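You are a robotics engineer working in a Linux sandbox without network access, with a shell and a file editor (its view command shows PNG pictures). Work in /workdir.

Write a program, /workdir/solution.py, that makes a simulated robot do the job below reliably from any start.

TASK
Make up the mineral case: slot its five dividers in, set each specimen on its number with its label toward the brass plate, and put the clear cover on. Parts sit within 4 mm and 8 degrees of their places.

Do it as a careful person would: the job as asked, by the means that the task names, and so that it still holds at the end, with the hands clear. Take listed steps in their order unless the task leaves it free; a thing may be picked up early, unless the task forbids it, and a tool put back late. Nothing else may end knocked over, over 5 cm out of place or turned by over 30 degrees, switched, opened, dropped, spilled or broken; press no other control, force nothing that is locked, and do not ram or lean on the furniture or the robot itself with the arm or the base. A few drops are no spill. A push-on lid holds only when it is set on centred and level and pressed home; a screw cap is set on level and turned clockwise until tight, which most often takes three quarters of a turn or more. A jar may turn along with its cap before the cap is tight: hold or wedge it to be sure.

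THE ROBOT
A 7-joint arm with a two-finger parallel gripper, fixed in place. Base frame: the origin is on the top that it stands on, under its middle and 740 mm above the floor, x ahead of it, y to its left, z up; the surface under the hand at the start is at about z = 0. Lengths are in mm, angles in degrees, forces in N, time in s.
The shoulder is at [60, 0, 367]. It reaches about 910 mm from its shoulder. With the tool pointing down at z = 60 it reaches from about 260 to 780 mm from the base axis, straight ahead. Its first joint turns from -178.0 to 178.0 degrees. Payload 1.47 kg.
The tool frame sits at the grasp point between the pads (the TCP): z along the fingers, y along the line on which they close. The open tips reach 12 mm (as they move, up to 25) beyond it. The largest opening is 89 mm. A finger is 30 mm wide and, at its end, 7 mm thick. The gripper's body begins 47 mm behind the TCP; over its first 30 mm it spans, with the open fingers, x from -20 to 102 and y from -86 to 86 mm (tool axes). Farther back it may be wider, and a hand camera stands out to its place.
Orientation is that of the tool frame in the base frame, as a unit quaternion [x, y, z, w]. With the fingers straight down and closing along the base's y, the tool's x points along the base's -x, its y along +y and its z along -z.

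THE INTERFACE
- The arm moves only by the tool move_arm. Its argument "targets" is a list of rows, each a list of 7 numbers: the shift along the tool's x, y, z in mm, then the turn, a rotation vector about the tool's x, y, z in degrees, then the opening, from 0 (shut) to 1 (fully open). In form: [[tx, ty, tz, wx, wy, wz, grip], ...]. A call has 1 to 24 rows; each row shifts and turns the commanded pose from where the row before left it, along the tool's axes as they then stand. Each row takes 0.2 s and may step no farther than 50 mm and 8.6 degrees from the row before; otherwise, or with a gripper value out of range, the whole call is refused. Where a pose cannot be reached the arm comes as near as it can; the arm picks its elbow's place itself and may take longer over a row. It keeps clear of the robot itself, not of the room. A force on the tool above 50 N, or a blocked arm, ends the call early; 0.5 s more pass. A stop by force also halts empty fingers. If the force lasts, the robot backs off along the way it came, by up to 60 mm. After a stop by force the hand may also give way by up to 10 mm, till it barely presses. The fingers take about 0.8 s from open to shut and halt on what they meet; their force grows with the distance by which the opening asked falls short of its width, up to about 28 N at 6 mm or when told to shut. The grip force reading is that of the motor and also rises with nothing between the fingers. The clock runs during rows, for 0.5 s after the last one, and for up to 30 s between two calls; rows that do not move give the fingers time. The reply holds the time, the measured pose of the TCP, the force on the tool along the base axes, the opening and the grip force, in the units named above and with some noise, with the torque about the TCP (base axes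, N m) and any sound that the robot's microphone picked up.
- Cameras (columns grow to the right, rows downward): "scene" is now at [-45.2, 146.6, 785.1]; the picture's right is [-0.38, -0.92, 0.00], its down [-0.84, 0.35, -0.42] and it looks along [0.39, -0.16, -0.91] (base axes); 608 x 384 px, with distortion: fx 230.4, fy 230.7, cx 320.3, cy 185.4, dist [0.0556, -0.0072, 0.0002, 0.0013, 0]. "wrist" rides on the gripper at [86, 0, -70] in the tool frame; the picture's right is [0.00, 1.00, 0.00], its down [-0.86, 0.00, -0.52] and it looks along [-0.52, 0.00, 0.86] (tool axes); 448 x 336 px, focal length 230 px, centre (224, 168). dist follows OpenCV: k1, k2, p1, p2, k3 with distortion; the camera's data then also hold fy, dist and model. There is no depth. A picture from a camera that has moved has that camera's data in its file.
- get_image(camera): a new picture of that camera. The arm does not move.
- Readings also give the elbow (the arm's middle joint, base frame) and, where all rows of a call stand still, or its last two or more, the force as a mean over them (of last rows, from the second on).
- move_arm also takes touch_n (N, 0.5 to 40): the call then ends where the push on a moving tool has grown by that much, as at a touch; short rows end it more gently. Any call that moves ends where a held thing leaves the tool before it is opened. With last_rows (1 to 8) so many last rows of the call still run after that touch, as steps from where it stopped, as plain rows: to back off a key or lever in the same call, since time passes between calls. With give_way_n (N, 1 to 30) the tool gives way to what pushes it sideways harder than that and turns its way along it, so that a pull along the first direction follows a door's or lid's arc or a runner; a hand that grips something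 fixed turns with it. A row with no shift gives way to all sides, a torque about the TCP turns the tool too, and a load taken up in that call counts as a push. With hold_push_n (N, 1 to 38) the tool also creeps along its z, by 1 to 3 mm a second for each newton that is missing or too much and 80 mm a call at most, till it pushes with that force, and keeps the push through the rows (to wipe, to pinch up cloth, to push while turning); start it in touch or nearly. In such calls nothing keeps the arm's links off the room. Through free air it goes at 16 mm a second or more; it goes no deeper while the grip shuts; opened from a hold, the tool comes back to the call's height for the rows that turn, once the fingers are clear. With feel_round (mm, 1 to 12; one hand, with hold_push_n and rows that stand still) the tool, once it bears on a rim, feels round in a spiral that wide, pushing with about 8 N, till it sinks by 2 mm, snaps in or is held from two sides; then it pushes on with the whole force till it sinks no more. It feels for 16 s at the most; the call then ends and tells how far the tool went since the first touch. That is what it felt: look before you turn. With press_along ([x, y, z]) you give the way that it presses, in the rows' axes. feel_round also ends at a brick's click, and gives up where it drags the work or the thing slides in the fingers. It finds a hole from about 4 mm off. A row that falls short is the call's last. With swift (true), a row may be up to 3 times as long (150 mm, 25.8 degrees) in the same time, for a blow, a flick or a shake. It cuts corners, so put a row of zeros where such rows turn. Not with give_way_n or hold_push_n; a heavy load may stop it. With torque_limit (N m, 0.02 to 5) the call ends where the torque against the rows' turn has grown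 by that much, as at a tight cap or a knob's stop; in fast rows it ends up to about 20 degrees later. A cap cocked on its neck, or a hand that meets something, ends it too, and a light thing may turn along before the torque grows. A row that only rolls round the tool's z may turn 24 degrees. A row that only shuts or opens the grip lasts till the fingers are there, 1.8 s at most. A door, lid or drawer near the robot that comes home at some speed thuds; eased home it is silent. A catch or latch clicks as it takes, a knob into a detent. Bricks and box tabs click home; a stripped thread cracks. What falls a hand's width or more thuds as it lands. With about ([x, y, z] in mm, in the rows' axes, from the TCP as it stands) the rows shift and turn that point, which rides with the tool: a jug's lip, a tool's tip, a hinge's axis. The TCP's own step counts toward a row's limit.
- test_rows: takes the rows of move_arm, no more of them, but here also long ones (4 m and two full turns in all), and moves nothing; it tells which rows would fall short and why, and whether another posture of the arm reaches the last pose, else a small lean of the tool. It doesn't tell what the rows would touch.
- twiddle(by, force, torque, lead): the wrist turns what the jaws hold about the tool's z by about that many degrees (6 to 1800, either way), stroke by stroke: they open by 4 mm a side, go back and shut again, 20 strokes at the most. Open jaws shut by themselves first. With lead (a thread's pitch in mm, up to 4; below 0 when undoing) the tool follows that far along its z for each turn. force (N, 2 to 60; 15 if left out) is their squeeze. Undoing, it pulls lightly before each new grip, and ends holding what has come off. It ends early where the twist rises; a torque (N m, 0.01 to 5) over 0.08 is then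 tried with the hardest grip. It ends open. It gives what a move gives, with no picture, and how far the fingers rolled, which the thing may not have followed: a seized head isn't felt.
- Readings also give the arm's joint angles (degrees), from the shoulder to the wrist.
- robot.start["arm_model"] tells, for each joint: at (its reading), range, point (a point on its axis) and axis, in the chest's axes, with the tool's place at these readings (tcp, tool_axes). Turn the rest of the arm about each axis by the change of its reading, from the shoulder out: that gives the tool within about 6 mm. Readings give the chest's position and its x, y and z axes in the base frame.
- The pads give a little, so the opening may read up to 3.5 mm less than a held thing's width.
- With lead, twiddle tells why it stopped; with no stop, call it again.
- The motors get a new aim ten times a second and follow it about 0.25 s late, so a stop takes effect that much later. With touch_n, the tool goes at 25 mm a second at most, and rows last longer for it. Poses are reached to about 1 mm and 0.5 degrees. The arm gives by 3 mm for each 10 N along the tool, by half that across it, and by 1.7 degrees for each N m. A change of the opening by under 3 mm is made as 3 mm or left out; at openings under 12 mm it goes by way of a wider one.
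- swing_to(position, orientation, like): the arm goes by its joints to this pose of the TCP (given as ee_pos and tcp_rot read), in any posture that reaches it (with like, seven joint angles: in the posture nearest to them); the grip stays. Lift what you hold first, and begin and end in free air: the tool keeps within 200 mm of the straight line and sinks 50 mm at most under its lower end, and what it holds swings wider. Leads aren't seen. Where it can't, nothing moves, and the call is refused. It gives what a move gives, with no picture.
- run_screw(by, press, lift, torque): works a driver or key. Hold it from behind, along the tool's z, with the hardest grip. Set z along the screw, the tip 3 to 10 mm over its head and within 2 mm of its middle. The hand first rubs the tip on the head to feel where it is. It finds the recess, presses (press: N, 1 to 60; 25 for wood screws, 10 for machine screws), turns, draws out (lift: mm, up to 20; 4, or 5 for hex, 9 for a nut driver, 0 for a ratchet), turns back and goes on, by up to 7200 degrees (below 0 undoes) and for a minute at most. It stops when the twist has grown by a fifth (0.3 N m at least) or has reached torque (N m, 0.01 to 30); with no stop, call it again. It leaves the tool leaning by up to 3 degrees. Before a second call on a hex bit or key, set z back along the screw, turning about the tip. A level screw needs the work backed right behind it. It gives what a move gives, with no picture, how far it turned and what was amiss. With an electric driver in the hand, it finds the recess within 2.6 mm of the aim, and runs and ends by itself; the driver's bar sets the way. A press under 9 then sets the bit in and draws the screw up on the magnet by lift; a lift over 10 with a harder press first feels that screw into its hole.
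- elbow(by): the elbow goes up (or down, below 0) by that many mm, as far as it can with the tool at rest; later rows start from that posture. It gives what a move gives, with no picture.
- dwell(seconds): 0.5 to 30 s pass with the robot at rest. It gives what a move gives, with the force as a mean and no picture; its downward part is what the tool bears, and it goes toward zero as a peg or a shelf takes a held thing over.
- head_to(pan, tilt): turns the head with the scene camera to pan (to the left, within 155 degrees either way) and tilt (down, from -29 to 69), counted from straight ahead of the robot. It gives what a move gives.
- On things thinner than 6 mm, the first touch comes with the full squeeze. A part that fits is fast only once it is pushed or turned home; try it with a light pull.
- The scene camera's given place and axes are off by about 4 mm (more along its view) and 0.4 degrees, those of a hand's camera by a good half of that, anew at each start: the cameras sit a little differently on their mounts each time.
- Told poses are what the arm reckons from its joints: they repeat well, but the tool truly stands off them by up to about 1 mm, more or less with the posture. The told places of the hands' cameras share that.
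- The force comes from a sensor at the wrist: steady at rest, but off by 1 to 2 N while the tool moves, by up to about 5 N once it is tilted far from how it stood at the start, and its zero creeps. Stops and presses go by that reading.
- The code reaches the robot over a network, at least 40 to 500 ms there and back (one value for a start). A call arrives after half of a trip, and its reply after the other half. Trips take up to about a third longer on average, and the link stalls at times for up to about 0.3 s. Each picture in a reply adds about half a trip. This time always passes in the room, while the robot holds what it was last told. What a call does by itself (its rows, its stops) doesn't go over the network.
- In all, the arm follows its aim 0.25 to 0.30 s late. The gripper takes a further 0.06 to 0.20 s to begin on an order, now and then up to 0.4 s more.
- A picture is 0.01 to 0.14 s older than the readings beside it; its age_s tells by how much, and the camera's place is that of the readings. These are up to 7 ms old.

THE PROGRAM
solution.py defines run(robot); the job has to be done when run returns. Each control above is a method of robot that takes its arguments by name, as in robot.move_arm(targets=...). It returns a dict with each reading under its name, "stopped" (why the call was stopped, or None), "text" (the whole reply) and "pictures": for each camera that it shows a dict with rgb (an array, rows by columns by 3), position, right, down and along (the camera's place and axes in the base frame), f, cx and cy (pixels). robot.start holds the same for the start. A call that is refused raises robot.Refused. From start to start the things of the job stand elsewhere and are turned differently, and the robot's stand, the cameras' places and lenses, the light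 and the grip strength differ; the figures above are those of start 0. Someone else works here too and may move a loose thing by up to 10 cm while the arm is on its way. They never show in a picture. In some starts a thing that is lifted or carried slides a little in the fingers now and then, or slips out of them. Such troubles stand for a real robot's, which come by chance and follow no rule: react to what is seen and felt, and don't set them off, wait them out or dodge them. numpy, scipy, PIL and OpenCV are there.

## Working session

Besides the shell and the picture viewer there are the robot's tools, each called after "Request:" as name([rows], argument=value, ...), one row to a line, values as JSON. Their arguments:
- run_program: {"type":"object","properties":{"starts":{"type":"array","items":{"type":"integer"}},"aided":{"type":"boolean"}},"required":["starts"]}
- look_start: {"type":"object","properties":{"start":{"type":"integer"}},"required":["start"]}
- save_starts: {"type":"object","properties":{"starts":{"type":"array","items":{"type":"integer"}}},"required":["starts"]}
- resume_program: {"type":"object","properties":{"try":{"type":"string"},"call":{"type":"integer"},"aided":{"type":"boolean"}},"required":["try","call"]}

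Start 0 reads:
t: 0.0
ee_pos: [195.8, 313.1, 271.0]
tcp_rot: [0.001, 1.0, 0.0, -0.001]
wrist_force: [0.0, 0.0, 0.0]
wrist_torque: [0.0, 0.0, 0.0]
finger_gap: 88.8
grasp_force: 0.1
joint angles: [59.7, -21.2, 6.7, 147.6, 3.1, 53.5, -115.8]
elbow: [25.9, -46.1, 659.2]
chest position: [0.0, -0.1, 367.0]
chest axes: [[1.0, -0.0004, 0.0], [0.0004, 1.0, 0.0], [0.0, 0.0, 1.0]]
head pan, tilt: [-22.4, 64.9]
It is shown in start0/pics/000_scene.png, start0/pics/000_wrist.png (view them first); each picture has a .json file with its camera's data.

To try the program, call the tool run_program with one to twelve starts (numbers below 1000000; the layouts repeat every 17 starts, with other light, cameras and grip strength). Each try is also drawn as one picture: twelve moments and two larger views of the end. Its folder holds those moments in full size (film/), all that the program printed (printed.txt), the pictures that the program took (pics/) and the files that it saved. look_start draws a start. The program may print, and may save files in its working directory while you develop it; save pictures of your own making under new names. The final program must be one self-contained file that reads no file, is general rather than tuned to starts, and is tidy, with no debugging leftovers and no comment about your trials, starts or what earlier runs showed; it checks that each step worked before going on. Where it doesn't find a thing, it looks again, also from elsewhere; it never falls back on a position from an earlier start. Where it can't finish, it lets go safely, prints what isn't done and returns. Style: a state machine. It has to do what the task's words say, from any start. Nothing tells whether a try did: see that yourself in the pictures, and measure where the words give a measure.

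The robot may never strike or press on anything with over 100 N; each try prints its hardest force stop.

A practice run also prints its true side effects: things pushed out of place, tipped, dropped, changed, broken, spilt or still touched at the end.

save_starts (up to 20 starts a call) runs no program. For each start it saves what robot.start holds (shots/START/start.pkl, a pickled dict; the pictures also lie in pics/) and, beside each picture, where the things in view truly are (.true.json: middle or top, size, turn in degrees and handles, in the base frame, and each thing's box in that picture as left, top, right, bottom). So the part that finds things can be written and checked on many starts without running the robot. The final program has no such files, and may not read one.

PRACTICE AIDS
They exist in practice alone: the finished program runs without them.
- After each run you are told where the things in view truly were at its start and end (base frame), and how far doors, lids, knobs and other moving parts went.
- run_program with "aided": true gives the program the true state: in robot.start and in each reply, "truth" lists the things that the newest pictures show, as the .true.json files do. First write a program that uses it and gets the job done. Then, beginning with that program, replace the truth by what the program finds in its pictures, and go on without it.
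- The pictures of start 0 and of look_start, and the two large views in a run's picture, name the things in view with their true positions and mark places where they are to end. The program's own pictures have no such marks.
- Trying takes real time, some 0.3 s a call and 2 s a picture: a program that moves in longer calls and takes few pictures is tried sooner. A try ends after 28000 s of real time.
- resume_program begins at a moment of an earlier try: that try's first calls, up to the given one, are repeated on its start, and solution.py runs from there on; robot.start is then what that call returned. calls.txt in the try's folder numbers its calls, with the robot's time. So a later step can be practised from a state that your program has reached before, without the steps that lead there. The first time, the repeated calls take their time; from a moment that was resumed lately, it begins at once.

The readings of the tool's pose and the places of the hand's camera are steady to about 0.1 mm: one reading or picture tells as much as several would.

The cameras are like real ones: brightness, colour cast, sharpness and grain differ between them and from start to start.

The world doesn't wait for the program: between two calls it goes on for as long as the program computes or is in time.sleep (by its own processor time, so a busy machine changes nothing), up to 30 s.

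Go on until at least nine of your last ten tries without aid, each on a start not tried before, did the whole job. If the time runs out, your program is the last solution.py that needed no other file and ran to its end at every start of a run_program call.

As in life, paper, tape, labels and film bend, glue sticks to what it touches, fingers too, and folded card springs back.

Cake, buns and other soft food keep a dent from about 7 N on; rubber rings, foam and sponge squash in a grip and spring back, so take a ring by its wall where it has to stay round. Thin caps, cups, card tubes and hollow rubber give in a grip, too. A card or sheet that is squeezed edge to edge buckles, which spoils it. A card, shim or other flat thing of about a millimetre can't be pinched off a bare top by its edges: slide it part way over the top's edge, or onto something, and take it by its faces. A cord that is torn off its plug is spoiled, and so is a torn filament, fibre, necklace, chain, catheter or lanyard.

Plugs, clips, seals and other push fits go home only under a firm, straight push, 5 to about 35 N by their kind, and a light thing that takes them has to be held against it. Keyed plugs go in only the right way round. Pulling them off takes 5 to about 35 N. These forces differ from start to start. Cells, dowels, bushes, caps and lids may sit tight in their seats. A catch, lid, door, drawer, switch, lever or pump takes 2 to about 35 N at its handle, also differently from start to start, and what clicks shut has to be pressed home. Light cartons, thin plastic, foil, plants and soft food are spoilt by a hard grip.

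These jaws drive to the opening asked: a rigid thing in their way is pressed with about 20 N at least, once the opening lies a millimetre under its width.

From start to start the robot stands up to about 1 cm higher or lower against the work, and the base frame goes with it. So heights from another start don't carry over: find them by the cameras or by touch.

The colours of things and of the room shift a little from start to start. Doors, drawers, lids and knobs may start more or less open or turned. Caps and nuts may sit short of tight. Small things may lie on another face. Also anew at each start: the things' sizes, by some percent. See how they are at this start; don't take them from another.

```bash
cd /workdir; ls -laR . | head -50; cat start0/pics/*.json; nproc; free -g; python3 -c "import cv2, scipy, numpy, sys; print(cv2.__version__, scipy.__version__, numpy.__version__, sys.version)"
```

```text
.:
total 16
drwxr-xr-x  4 agent agent 4096 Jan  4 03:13 .
drwxr-xr-x 22 root  root  4096 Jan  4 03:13 ..
drwxr-xr-x  2 agent agent 4096 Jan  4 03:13 pics
drwxr-xr-x  3 agent agent 4096 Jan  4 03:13 start0

./pics:
total 8
drwxr-xr-x 2 agent agent 4096 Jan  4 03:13 .
drwxr-xr-x 4 agent agent 4096 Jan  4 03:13 ..

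./start0:
total 12
drwxr-xr-x 3 agent agent 4096 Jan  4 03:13 .
drwxr-xr-x 4 agent agent 4096 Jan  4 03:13 ..
drwxr-xr-x 2 agent agent 4096 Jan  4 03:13 pics

./start0/pics:
total 564
drwxr-xr-x 2 agent agent   4096 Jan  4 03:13 .
drwxr-xr-x 3 agent agent   4096 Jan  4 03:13 ..
-rw-r--r-- 1 agent agent    273 Jan  1  1970 000_scene.json
-rw-r--r-- 1 agent agent 307962 Jan  1  1970 000_scene.png
-rw-r--r-- 1 agent agent    193 Jan  1  1970 000_wrist.json
-rw-r--r-- 1 agent agent 246542 Jan  1  1970 000_wrist.png
{"position": [-45.2, 146.6, 785.1], "right": [-0.382, -0.9242, 0.0], "down": [-0.8367, 0.3458, -0.4246], "along": [0.3924, -0.1622, -0.9054], "f": 230.4, "cx": 320.3, "cy": 185.4, "fy": 230.7, "dist": [0.0556, -0.0072, 0.0002, 0.0013, 0], "model": "radial", "age_s": 0.075}{"position": [110.2, 313.1, 339.8], "right": [0.002, 1.0, -0.0006], "down": [0.8562, -0.0014, 0.5166], "along": [0.5166, -0.0015, -0.8562], "f": 230.0, "cx": 224.0, "cy": 168.0, "age_s": 0.075}2
               total        used        free      shared  buff/cache   available
Mem:               3           0           3           0           0           3
Swap:              0           0           0
4.12.0 1.16.1 2.3.5 3.13.15 (main, Aug  5 2026, 12:25:43) [GCC 15.3.0]
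```

View /workdir/start0/pics/000_scene.png

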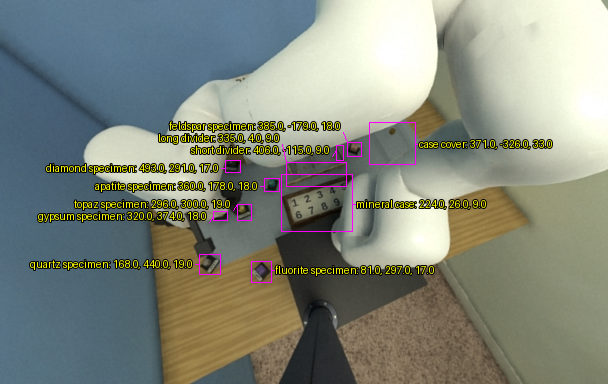

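View /workdir/start0/pics/000_wrist.png

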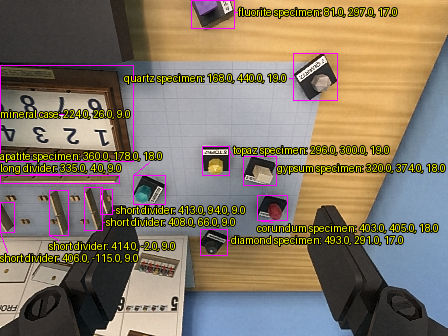

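Request:
save_starts(starts=[0,1,2,3,4,5,6,7,8,9,10,11,12,13,14,15,16])

```text
shots/0: start.pkl, pics/000_scene.true.json, pics/000_wrist.true.json
shots/1: start.pkl, pics/000_scene.true.json, pics/000_wrist.true.json
shots/2: start.pkl, pics/000_scene.true.json, pics/000_wrist.true.json
shots/3: start.pkl, pics/000_scene.true.json, pics/000_wrist.true.json
shots/4: start.pkl, pics/000_scene.true.json, pics/000_wrist.true.json
shots/5: start.pkl, pics/000_scene.true.json, pics/000_wrist.true.json
shots/6: start.pkl, pics/000_scene.true.json, pics/000_wrist.true.json
shots/7: start.pkl, pics/000_scene.true.json, pics/000_wrist.true.json
shots/8: start.pkl, pics/000_scene.true.json, pics/000_wrist.true.json
shots/9: start.pkl, pics/000_scene.true.json, pics/000_wrist.true.json
shots/10: start.pkl, pics/000_scene.true.json, pics/000_wrist.true.json
shots/11: start.pkl, pics/000_scene.true.json, pics/000_wrist.true.json
shots/12: start.pkl, pics/000_scene.true.json, pics/000_wrist.true.json
shots/13: start.pkl, pics/000_scene.true.json, pics/000_wrist.true.json
shots/14: start.pkl, pics/000_scene.true.json, pics/000_wrist.true.json
shots/15: start.pkl, pics/000_scene.true.json, pics/000_wrist.true.json
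shots/16: start.pkl, pics/000_scene.true.json, pics/000_wrist.true.json
```

Request:
look_start(start=1)

```text
t: 0.0
ee_pos: [500.2, -187.0, 289.4]
tcp_rot: [0.0, 1.0, 0.0, 0.001]
wrist_force: [0.0, 0.0, 0.0]
wrist_torque: [0.0, 0.0, 0.0]
finger_gap: 88.9
grasp_force: 0.0
joint angles: [-6.2, 4.0, -17.1, 118.8, 1.5, 57.3, 155.9]
elbow: [127.8, -23.0, 656.0]
chest position: [0.1, 0.0, 367.1]
chest axes: [[1.0, -0.0002, 0.0], [0.0002, 1.0, 0.0], [0.0, 0.0, 1.0]]
pictures: runs/002_start1/pics/000_scene.png, runs/002_start1/pics/000_wrist.png
```

```bash
cd /workdir; cat shots/0/pics/000_scene.true.json; echo; cat shots/0/pics/000_wrist.true.json; echo; python3 -c "
import pickle
d=pickle.load(open('shots/0/start.pkl','rb'))
for k,v in d.items():
    if k=='pictures':
        for c,p in v.items():
            print(c,{a:(b if a!='rgb' else b.shape) for a,b in p.items()})
    else: print(k,v)
"; ls -R shots/0 runs
```

```text
{"time_s": 0.0, "things": [{"name": "mineral case", "centre": [224.0, 26.0, 9.0], "size": [273.0, 141.0, 19.0], "yaw": -93.0, "tilt": 0, "foot_top_z": [0.0, 19.0], "box": [281, 174, 352, 231]}, {"name": "short divider", "centre": [413.0, 94.0, 9.0], "size": [99.0, 3.0, 18.0], "yaw": 0.0, "tilt": 0, "foot_top_z": [0.0, 18.0]}, {"name": "short divider", "centre": [408.0, 66.0, 9.0], "size": [99.0, 3.0, 18.0], "yaw": -2.0, "tilt": 0, "foot_top_z": [0.0, 18.0]}, {"name": "short divider", "centre": [414.0, -2.0, 9.0], "size": [99.0, 3.0, 18.0], "yaw": -8.0, "tilt": 0, "foot_top_z": [0.0, 18.0]}, {"name": "short divider", "centre": [406.0, -115.0, 9.0], "size": [99.0, 3.0, 18.0], "yaw": -3.0, "tilt": 0, "foot_top_z": [0.0, 18.0], "box": [336, 145, 343, 160]}, {"name": "long divider", "centre": [335.0, 4.0, 9.0], "size": [243.0, 3.0, 18.0], "yaw": -90.0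, "tilt": 0, "foot_top_z": [0.0, 18.0], "box": [286, 162, 346, 186]}, {"name": "gypsum specimen", "centre": [320.0, 374.0, 18.0], "size": [42.0, 42.0, 37.0], "yaw": 73.0, "tilt": 0, "foot_top_z": [0.0, 37.0], "box": [213, 211, 227, 220]}, {"name": "fluorite specimen", "centre": [81.0, 297.0, 17.0], "size": [42.0, 42.0, 34.0], "yaw": -156.0, "tilt": 0, "foot_top_z": [0.0, 34.0], "box": [251, 261, 271, 282]}, {"name": "apatite specimen", "centre": [360.0, 178.0, 18.0], "size": [42.0, 42.0, 37.0], "yaw": 149.0, "tilt": 0, "foot_top_z": [0.0, 37.0], "box": [264, 178, 279, 191]}, {"name": "feldspar specimen", "centre": [385.0, -179.0, 18.0], "size": [42.0, 42.0, 37.0], "yaw": 42.0, "tilt": 0, "foot_top_z": [0.0, 37.0], "box": [347, 142, 361, 156]}, {"name": "quartz specimen", "centre": [168.0, 440.0, 19.0], "size": [42.0, 42.0, 39.0], "yaw": -51.0, "tilt": 0, "foot_top_z": [0.0, 39.0], "box": [199, 254, 220, 274]}, {"name": "topaz specimen", "centre": [296.0, 300.0, 19.0], "size": [42.0, 42.0, 38.0], "yaw": -89.0, "tilt": 0, "foot_top_z": [0.0, 38.0], "box": [237, 204, 251, 220]}, {"name": "corundum specimen", "centre": [403.0, 405.0, 18.0], "size": [42.0, 42.0, 36.0], "yaw": 73.0, "tilt": 0, "foot_top_z": [0.0, 36.0]}, {"name": "diamond specimen", "centre": [493.0, 291.0, 17.0], "size": [42.0, 42.0, 34.0], "yaw": -119.0, "tilt": 0, "foot_top_z": [0.0, 33.0], "box": [225, 160, 240, 172]}, {"name": "case cover", "centre": [371.0, -326.0, 33.0], "size": [263.0, 119.0, 66.0], "yaw": -2.0, "tilt": 0, "foot_top_z": [0.0, 66.0], "box": [369, 122, 415, 164]}]}
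{"time_s": 0.0, "things": [{"name": "mineral case", "centre": [224.0, 26.0, 9.0], "size": [273.0, 141.0, 19.0], "yaw": -93.0, "tilt": 0, "foot_top_z": [0.0, 19.0], "box": [0, 65, 133, 161]}, {"name": "short divider", "centre": [413.0, 94.0, 9.0], "size": [99.0, 3.0, 18.0], "yaw": 0.0, "tilt": 0, "foot_top_z": [0.0, 18.0], "box": [100, 189, 112, 214]}, {"name": "short divider", "centre": [408.0, 66.0, 9.0], "size": [99.0, 3.0, 18.0], "yaw": -2.0, "tilt": 0, "foot_top_z": [0.0, 18.0], "box": [84, 187, 102, 230]}, {"name": "short divider", "centre": [414.0, -2.0, 9.0], "size": [99.0, 3.0, 18.0], "yaw": -8.0, "tilt": 0, "foot_top_z": [0.0, 18.0], "box": [49, 190, 68, 235]}, {"name": "short divider", "centre": [406.0, -115.0, 9.0], "size": [99.0, 3.0, 18.0], "yaw": -3.0, "tilt": 0, "foot_top_z": [0.0, 18.0], "box": [0, 202, 14, 232]}, {"name": "long divider", "centre": [335.0, 4.0, 9.0], "size": [243.0, 3.0, 18.0], "yaw": -90.0, "tilt": 0, "foot_top_z": [0.0, 18.0], "box": [0, 175, 119, 183]}, {"name": "gypsum specimen", "centre": [320.0, 374.0, 18.0], "size": [42.0, 42.0, 37.0], "yaw": 73.0, "tilt": 0, "foot_top_z": [0.0, 37.0], "box": [243, 156, 276, 185]}, {"name": "fluorite specimen", "centre": [81.0, 297.0, 17.0], "size": [42.0, 42.0, 34.0], "yaw": -156.0, "tilt": 0, "foot_top_z": [0.0, 34.0], "box": [191, 0, 234, 28]}, {"name": "apatite specimen", "centre": [360.0, 178.0, 18.0], "size": [42.0, 42.0, 37.0], "yaw": 149.0, "tilt": 0, "foot_top_z": [0.0, 37.0], "box": [133, 175, 165, 204]}, {"name": "feldspar specimen", "centre": [385.0, -179.0, 18.0], "size": [42.0, 42.0, 37.0], "yaw": 42.0, "tilt": 0, "foot_top_z": [0.0, 37.0]}, {"name": "quartz specimen", "centre": [168.0, 440.0, 19.0], "size": [42.0, 42.0, 39.0], "yaw": -51.0, "tilt": 0, "foot_top_z": [0.0, 39.0], "box":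 [293, 53, 337, 100]}, {"name": "topaz specimen", "centre": [296.0, 300.0, 19.0], "size": [42.0, 42.0, 38.0], "yaw": -89.0, "tilt": 0, "foot_top_z": [0.0, 38.0], "box": [202, 146, 229, 175]}, {"name": "corundum specimen", "centre": [403.0, 405.0, 18.0], "size": [42.0, 42.0, 36.0], "yaw": 73.0, "tilt": 0, "foot_top_z": [0.0, 36.0], "box": [257, 195, 287, 220]}, {"name": "diamond specimen", "centre": [493.0, 291.0, 17.0], "size": [42.0, 42.0, 34.0], "yaw": -119.0, "tilt": 0, "foot_top_z": [0.0, 33.0], "box": [200, 229, 227, 255]}, {"name": "case cover", "centre": [371.0, -326.0, 33.0], "size": [263.0, 119.0, 66.0], "yaw": -2.0, "tilt": 0, "foot_top_z": [0.0, 66.0]}]}
stopped None
text t: 0.0
ee_pos: [195.8, 313.1, 271.0]
tcp_rot: [0.001, 1.0, 0.0, -0.001]
wrist_force: [0.0, 0.0, 0.0]
wrist_torque: [0.0, 0.0, 0.0]
finger_gap: 88.8
grasp_force: 0.1
joint angles: [59.7, -21.2, 6.7, 147.6, 3.1, 53.5, -115.8]
elbow: [25.9, -46.1, 659.2]
chest position: [0.0, -0.1, 367.0]
chest axes: [[1.0, -0.0004, 0.0], [0.0004, 1.0, 0.0], [0.0, 0.0, 1.0]]
head pan, tilt: [-22.4, 64.9]
t 0.0
ee_pos [195.8, 313.1, 271.0]
tcp_rot [0.001, 1.0, 0.0, -0.001]
wrist_force [0.0, 0.0, 0.0]
wrist_torque [0.0, 0.0, 0.0]
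finger_gap 88.8
grasp_force 0.1
joint angles [59.7, -21.2, 6.7, 147.6, 3.1, 53.5, -115.8]
elbow [25.9, -46.1, 659.2]
chest position [0.0, -0.1, 367.0]
chest axes [[1.0, -0.0004, 0.0], [0.0004, 1.0, 0.0], [0.0, 0.0, 1.0]]
head pan, tilt [-22.4, 64.9]
scene {'position': array([-45.2, 146.6, 785.1]), 'right': array([-0.382 , -0.9242,  0.    ]), 'down': array([-0.8367,  0.3458, -0.4246]), 'along': array([ 0.3924, -0.1622, -0.9054]), 'f': 230.4, 'cx': 320.3, 'cy': 185.4, 'fy': 230.7, 'dist': array([ 0.0556, -0.0072,  0.0002,  0.0013,  0.    ]), 'model': 'radial', 'age_s': 0.075, 'rgb': (384, 608, 3)}
wrist {'position': array([110.2, 313.1, 339.8]), 'right': array([ 2.e-03,  1.e+00, -6.e-04]), 'down': array([ 0.8562, -0.0014,  0.5166]), 'along': array([ 0.5166, -0.0015, -0.8562]), 'f': 230.0, 'cx': 224.0, 'cy': 168.0, 'age_s': 0.075, 'rgb': (336, 448, 3)}
arm_model {'at': [59.68, -21.17, 6.67, 147.55, 3.06, 53.53, -115.84], 'range': [[-175.0, 175.0], [-116.0, 118.0], [-175.0, 175.0], [-3.0, 181.0], [-175.0, 175.0], [-95.0, 178.0], [-175.0, 175.0]], 'point': [[60.0, 0.0, 0.0], [60.0, 0.0, 0.0], [6.6, -91.3, 273.3], [25.9, -46.3, 292.1], [162.5, 244.7, 150.7], [162.5, 244.7, 150.7], [195.6, 313.1, 53.7]], 'axis': [[0.0, 0.0, 1.0], [-0.8632, 0.5048, 0.0], [-0.1823, -0.3117, 0.9325], [-0.9121, 0.4079, -0.0419], [0.3509, 0.7235, -0.5945], [-0.8994, 0.437, 0.001], [-0.001, 0.0003, -1.0]], 'slides': [False, False, False, False, False, False, False], 'tcp': [195.5, 313.1, -96.1], 'tool_axes': [[-1.0, 0.0013, 0.001], [0.0013, 1.0, 0.0003], [-0.001, 0.0003, -1.0]]}
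runs:
002_start1

runs/002_start1:
pics

runs/002_start1/pics:
000_scene.json
000_scene.png
000_wrist.json
000_wrist.png

shots/0:
pics
start.pkl

shots/0/pics:
000_scene.json
000_scene.png
000_scene.true.json
000_wrist.json
000_wrist.png
000_wrist.true.json
```

View /workdir/runs/002_start1/pics/000_scene.png

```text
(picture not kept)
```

View /workdir/runs/002_start1/pics/000_wrist.png

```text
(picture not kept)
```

```bash
cd /workdir; mkdir -p view; cat > montage.py <<'E'
import pickle, cv2, numpy as np
def load(s): return pickle.load(open(f'shots/{s}/start.pkl','rb'))
for name,rng in (('a',range(0,6)),('b',range(6,12)),('c',range(12,17))):
    rows=[]
    ims=[]
    for s in rng:
        d=load(s)
        a=d['pictures']['scene']['rgb']; b=d['pictures']['wrist']['rgb']
        im=np.zeros((384,608+448,3),np.uint8); im[:a.shape[0],:a.shape[1]]=a[:384,:608]; im[:b.shape[0],608:608+b.shape[1]]=b
        cv2.putText(im,str(s),(5,25),0,1,(255,0,0),2)
        ims.append(im)
        print(s,a.shape,b.shape,d['ee_pos'],d['tcp_rot'],d['pictures']['scene']['position'],d['pictures']['scene']['f'],d['pictures']['wrist']['f'],d['head pan, tilt'], d['joint angles'])
    while len(ims)<6: ims.append(np.zeros_like(ims[0]))
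    M=np.vstack([np.hstack(ims[i:i+2]) for i in (0,2,4)])
    cv2.imwrite(f'view/m_{name}.png',M[...,::-1])
E
python3 montage.py
```

```text
0 (384, 608, 3) (336, 448, 3) [195.8, 313.1, 271.0] [0.001, 1.0, 0.0, -0.001] [-45.2 146.6 785.1] 230.4 230.0 [-22.4, 64.9] [59.7, -21.2, 6.7, 147.6, 3.1, 53.5, -115.8]Traceback (most recent call last):
  File "/workdir/montage.py", line 12, in <module>
    print(s,a.shape,b.shape,d['ee_pos'],d['tcp_rot'],d['pictures']['scene']['position'],d['pictures']['scene']['f'],d['pictures']['wrist']['f'],d['head pan, tilt'], d['joint angles'])
                                                                                                                                                ~^^^^^^^^^^^^^^^^^^
KeyError: 'head pan, tilt'
```

View /workdir/view/m_a.png

```text
The path /workdir/view/m_a.png does not exist. Please provide a valid path.
```

View /workdir/view/m_b.png

```text
The path /workdir/view/m_b.png does not exist. Please provide a valid path.
```

View /workdir/view/m_c.png

```text
The path /workdir/view/m_c.png does not exist. Please provide a valid path.
```

```bash
cd /workdir; sed -i "s/d\['head pan, tilt'\]/d.get('head pan, tilt')/" montage.py; python3 montage.py
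```

```text
0 (384, 608, 3) (336, 448, 3) [195.8, 313.1, 271.0] [0.001, 1.0, 0.0, -0.001] [-45.2 146.6 785.1] 230.4 230.0 [-22.4, 64.9] [59.7, -21.2, 6.7, 147.6, 3.1, 53.5, -115.8]
1 (384, 608, 3) (336, 448, 3) [500.2, -187.0, 289.4] [0.0, 1.0, 0.0, 0.001] [ 220.2 -649.3  715.5] 267.9 230.0 None [-6.2, 4.0, -17.1, 118.8, 1.5, 57.3, 155.9]
2 (384, 608, 3) (336, 448, 3) [123.1, 517.3, 338.2] [0.0, 1.0, 0.0, 0.0] [399.4 649.7 577.6] 207.3 230.0 None [77.7, 9.4, 5.8, 103.6, -1.0, 67.0, -96.2]
3 (384, 608, 3) (336, 448, 3) [245.6, 395.4, 262.2] [0.0, 1.0, 0.0, 0.0] [400.  499.6 556.3] 202.1 230.0 None [59.1, -1.6, 5.7, 130.1, 0.2, 51.5, -115.3]
4 (384, 608, 3) (336, 448, 3) [479.1, 12.9, 240.4] [0.0, 1.0, 0.0, 0.0] [ 220.1 -499.4  714.8] 227.2 230.0 None [-88.0, 38.9, 96.7, 132.2, -44.9, 62.1, -144.4]
5 (384, 608, 3) (336, 448, 3) [402.4, 256.9, 268.9] [0.0, 1.0, 0.0, 0.0] [ 400.4 -499.4  577.5] 202.1 230.0 None [32.2, -3.7, 4.6, 131.2, 0.4, 52.5, -143.4]
6 (384, 608, 3) (336, 448, 3) [258.4, 257.4, 302.8] [0.0, 1.0, 0.0, 0.0] [400.1 499.4 557.9] 273.6 230.0 None [45.2, -27.3, 6.6, 146.8, 3.5, 60.4, -130.6]
7 (384, 608, 3) (336, 448, 3) [525.8, -93.9, 233.9] [-0.001, 1.0, 0.0, 0.0] [399.6 499.4 718.9] 273.3 230.0 None [13.5, 8.6, -25.6, 123.8, 4.9, 48.5, 164.9]
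8 (384, 608, 3) (336, 448, 3) [315.0, -301.6, 332.0] [0.0, 1.0, 0.0, 0.0] [  50.1 -499.3  553.7] 231.3 230.0 None [-55.8, -14.4, 5.6, 131.1, 1.5, 63.3, 128.9]
9 (384, 608, 3) (336, 448, 3) [522.0, -38.0, 235.4] [0.001, 1.0, 0.0, 0.0] [ 220.2 -499.5  575.1] 212.3 230.0 None [97.8, -44.0, -92.0, 122.7, -49.5, 65.8, -149.2]
10 (384, 608, 3) (336, 448, 3) [460.9, 269.8, 320.8] [0.003, 1.0, 0.002, 0.001] [ 50.7 649.1 732.9] 276.0 230.0 None [20.8, 3.0, 13.4, 114.7, -0.6, 62.3, -145.2]
11 (384, 608, 3) (336, 448, 3) [150.8, 330.2, 239.0] [0.001, 1.0, -0.001, -0.001] [399.7 499.8 559.7] 233.7 230.0 None [68.6, -17.3, 6.0, 150.1, 2.5, 47.3, -107.2]
12 (384, 608, 3) (336, 448, 3) [211.3, 466.4, 313.4] [0.0, 1.0, 0.0, 0.0] [399.8 649.6 722.2] 288.2 230.0 None [66.4, 4.7, 5.8, 113.7, -0.5, 61.6, -107.6]
13 (384, 608, 3) (336, 448, 3) [474.5, -71.4, 338.4] [0.001, 1.0, 0.0, 0.0] [ 400.  -499.3  556.2] 202.1 230.0 None [-98.6, -46.7, 69.6, 122.1, 43.7, 81.4, 134.9]
14 (384, 608, 3) (336, 448, 3) [459.4, -59.0, 318.3] [-0.001, 1.0, -0.001, 0.0] [ 219.8 -649.5  561.2] 202.1 230.0 None [-96.1, -52.5, 68.6, 127.2, 48.1, 82.0, 132.4]
15 (384, 608, 3) (336, 448, 3) [453.6, -91.5, 268.5] [0.0, 1.0, 0.0, 0.0] [400.3 649.3 716.8] 292.1 230.0 None [-102.6, -54.9, 74.9, 131.5, 54.1, 77.2, 125.2]
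16 (384, 608, 3) (336, 448, 3) [454.5, 83.8, 288.6] [-0.001, 1.0, 0.0, -0.001] [399.8 499.7 714.6] 318.2 230.0 None [89.1, -32.6, -69.5, 132.3, -33.9, 64.7, -141.0]
```

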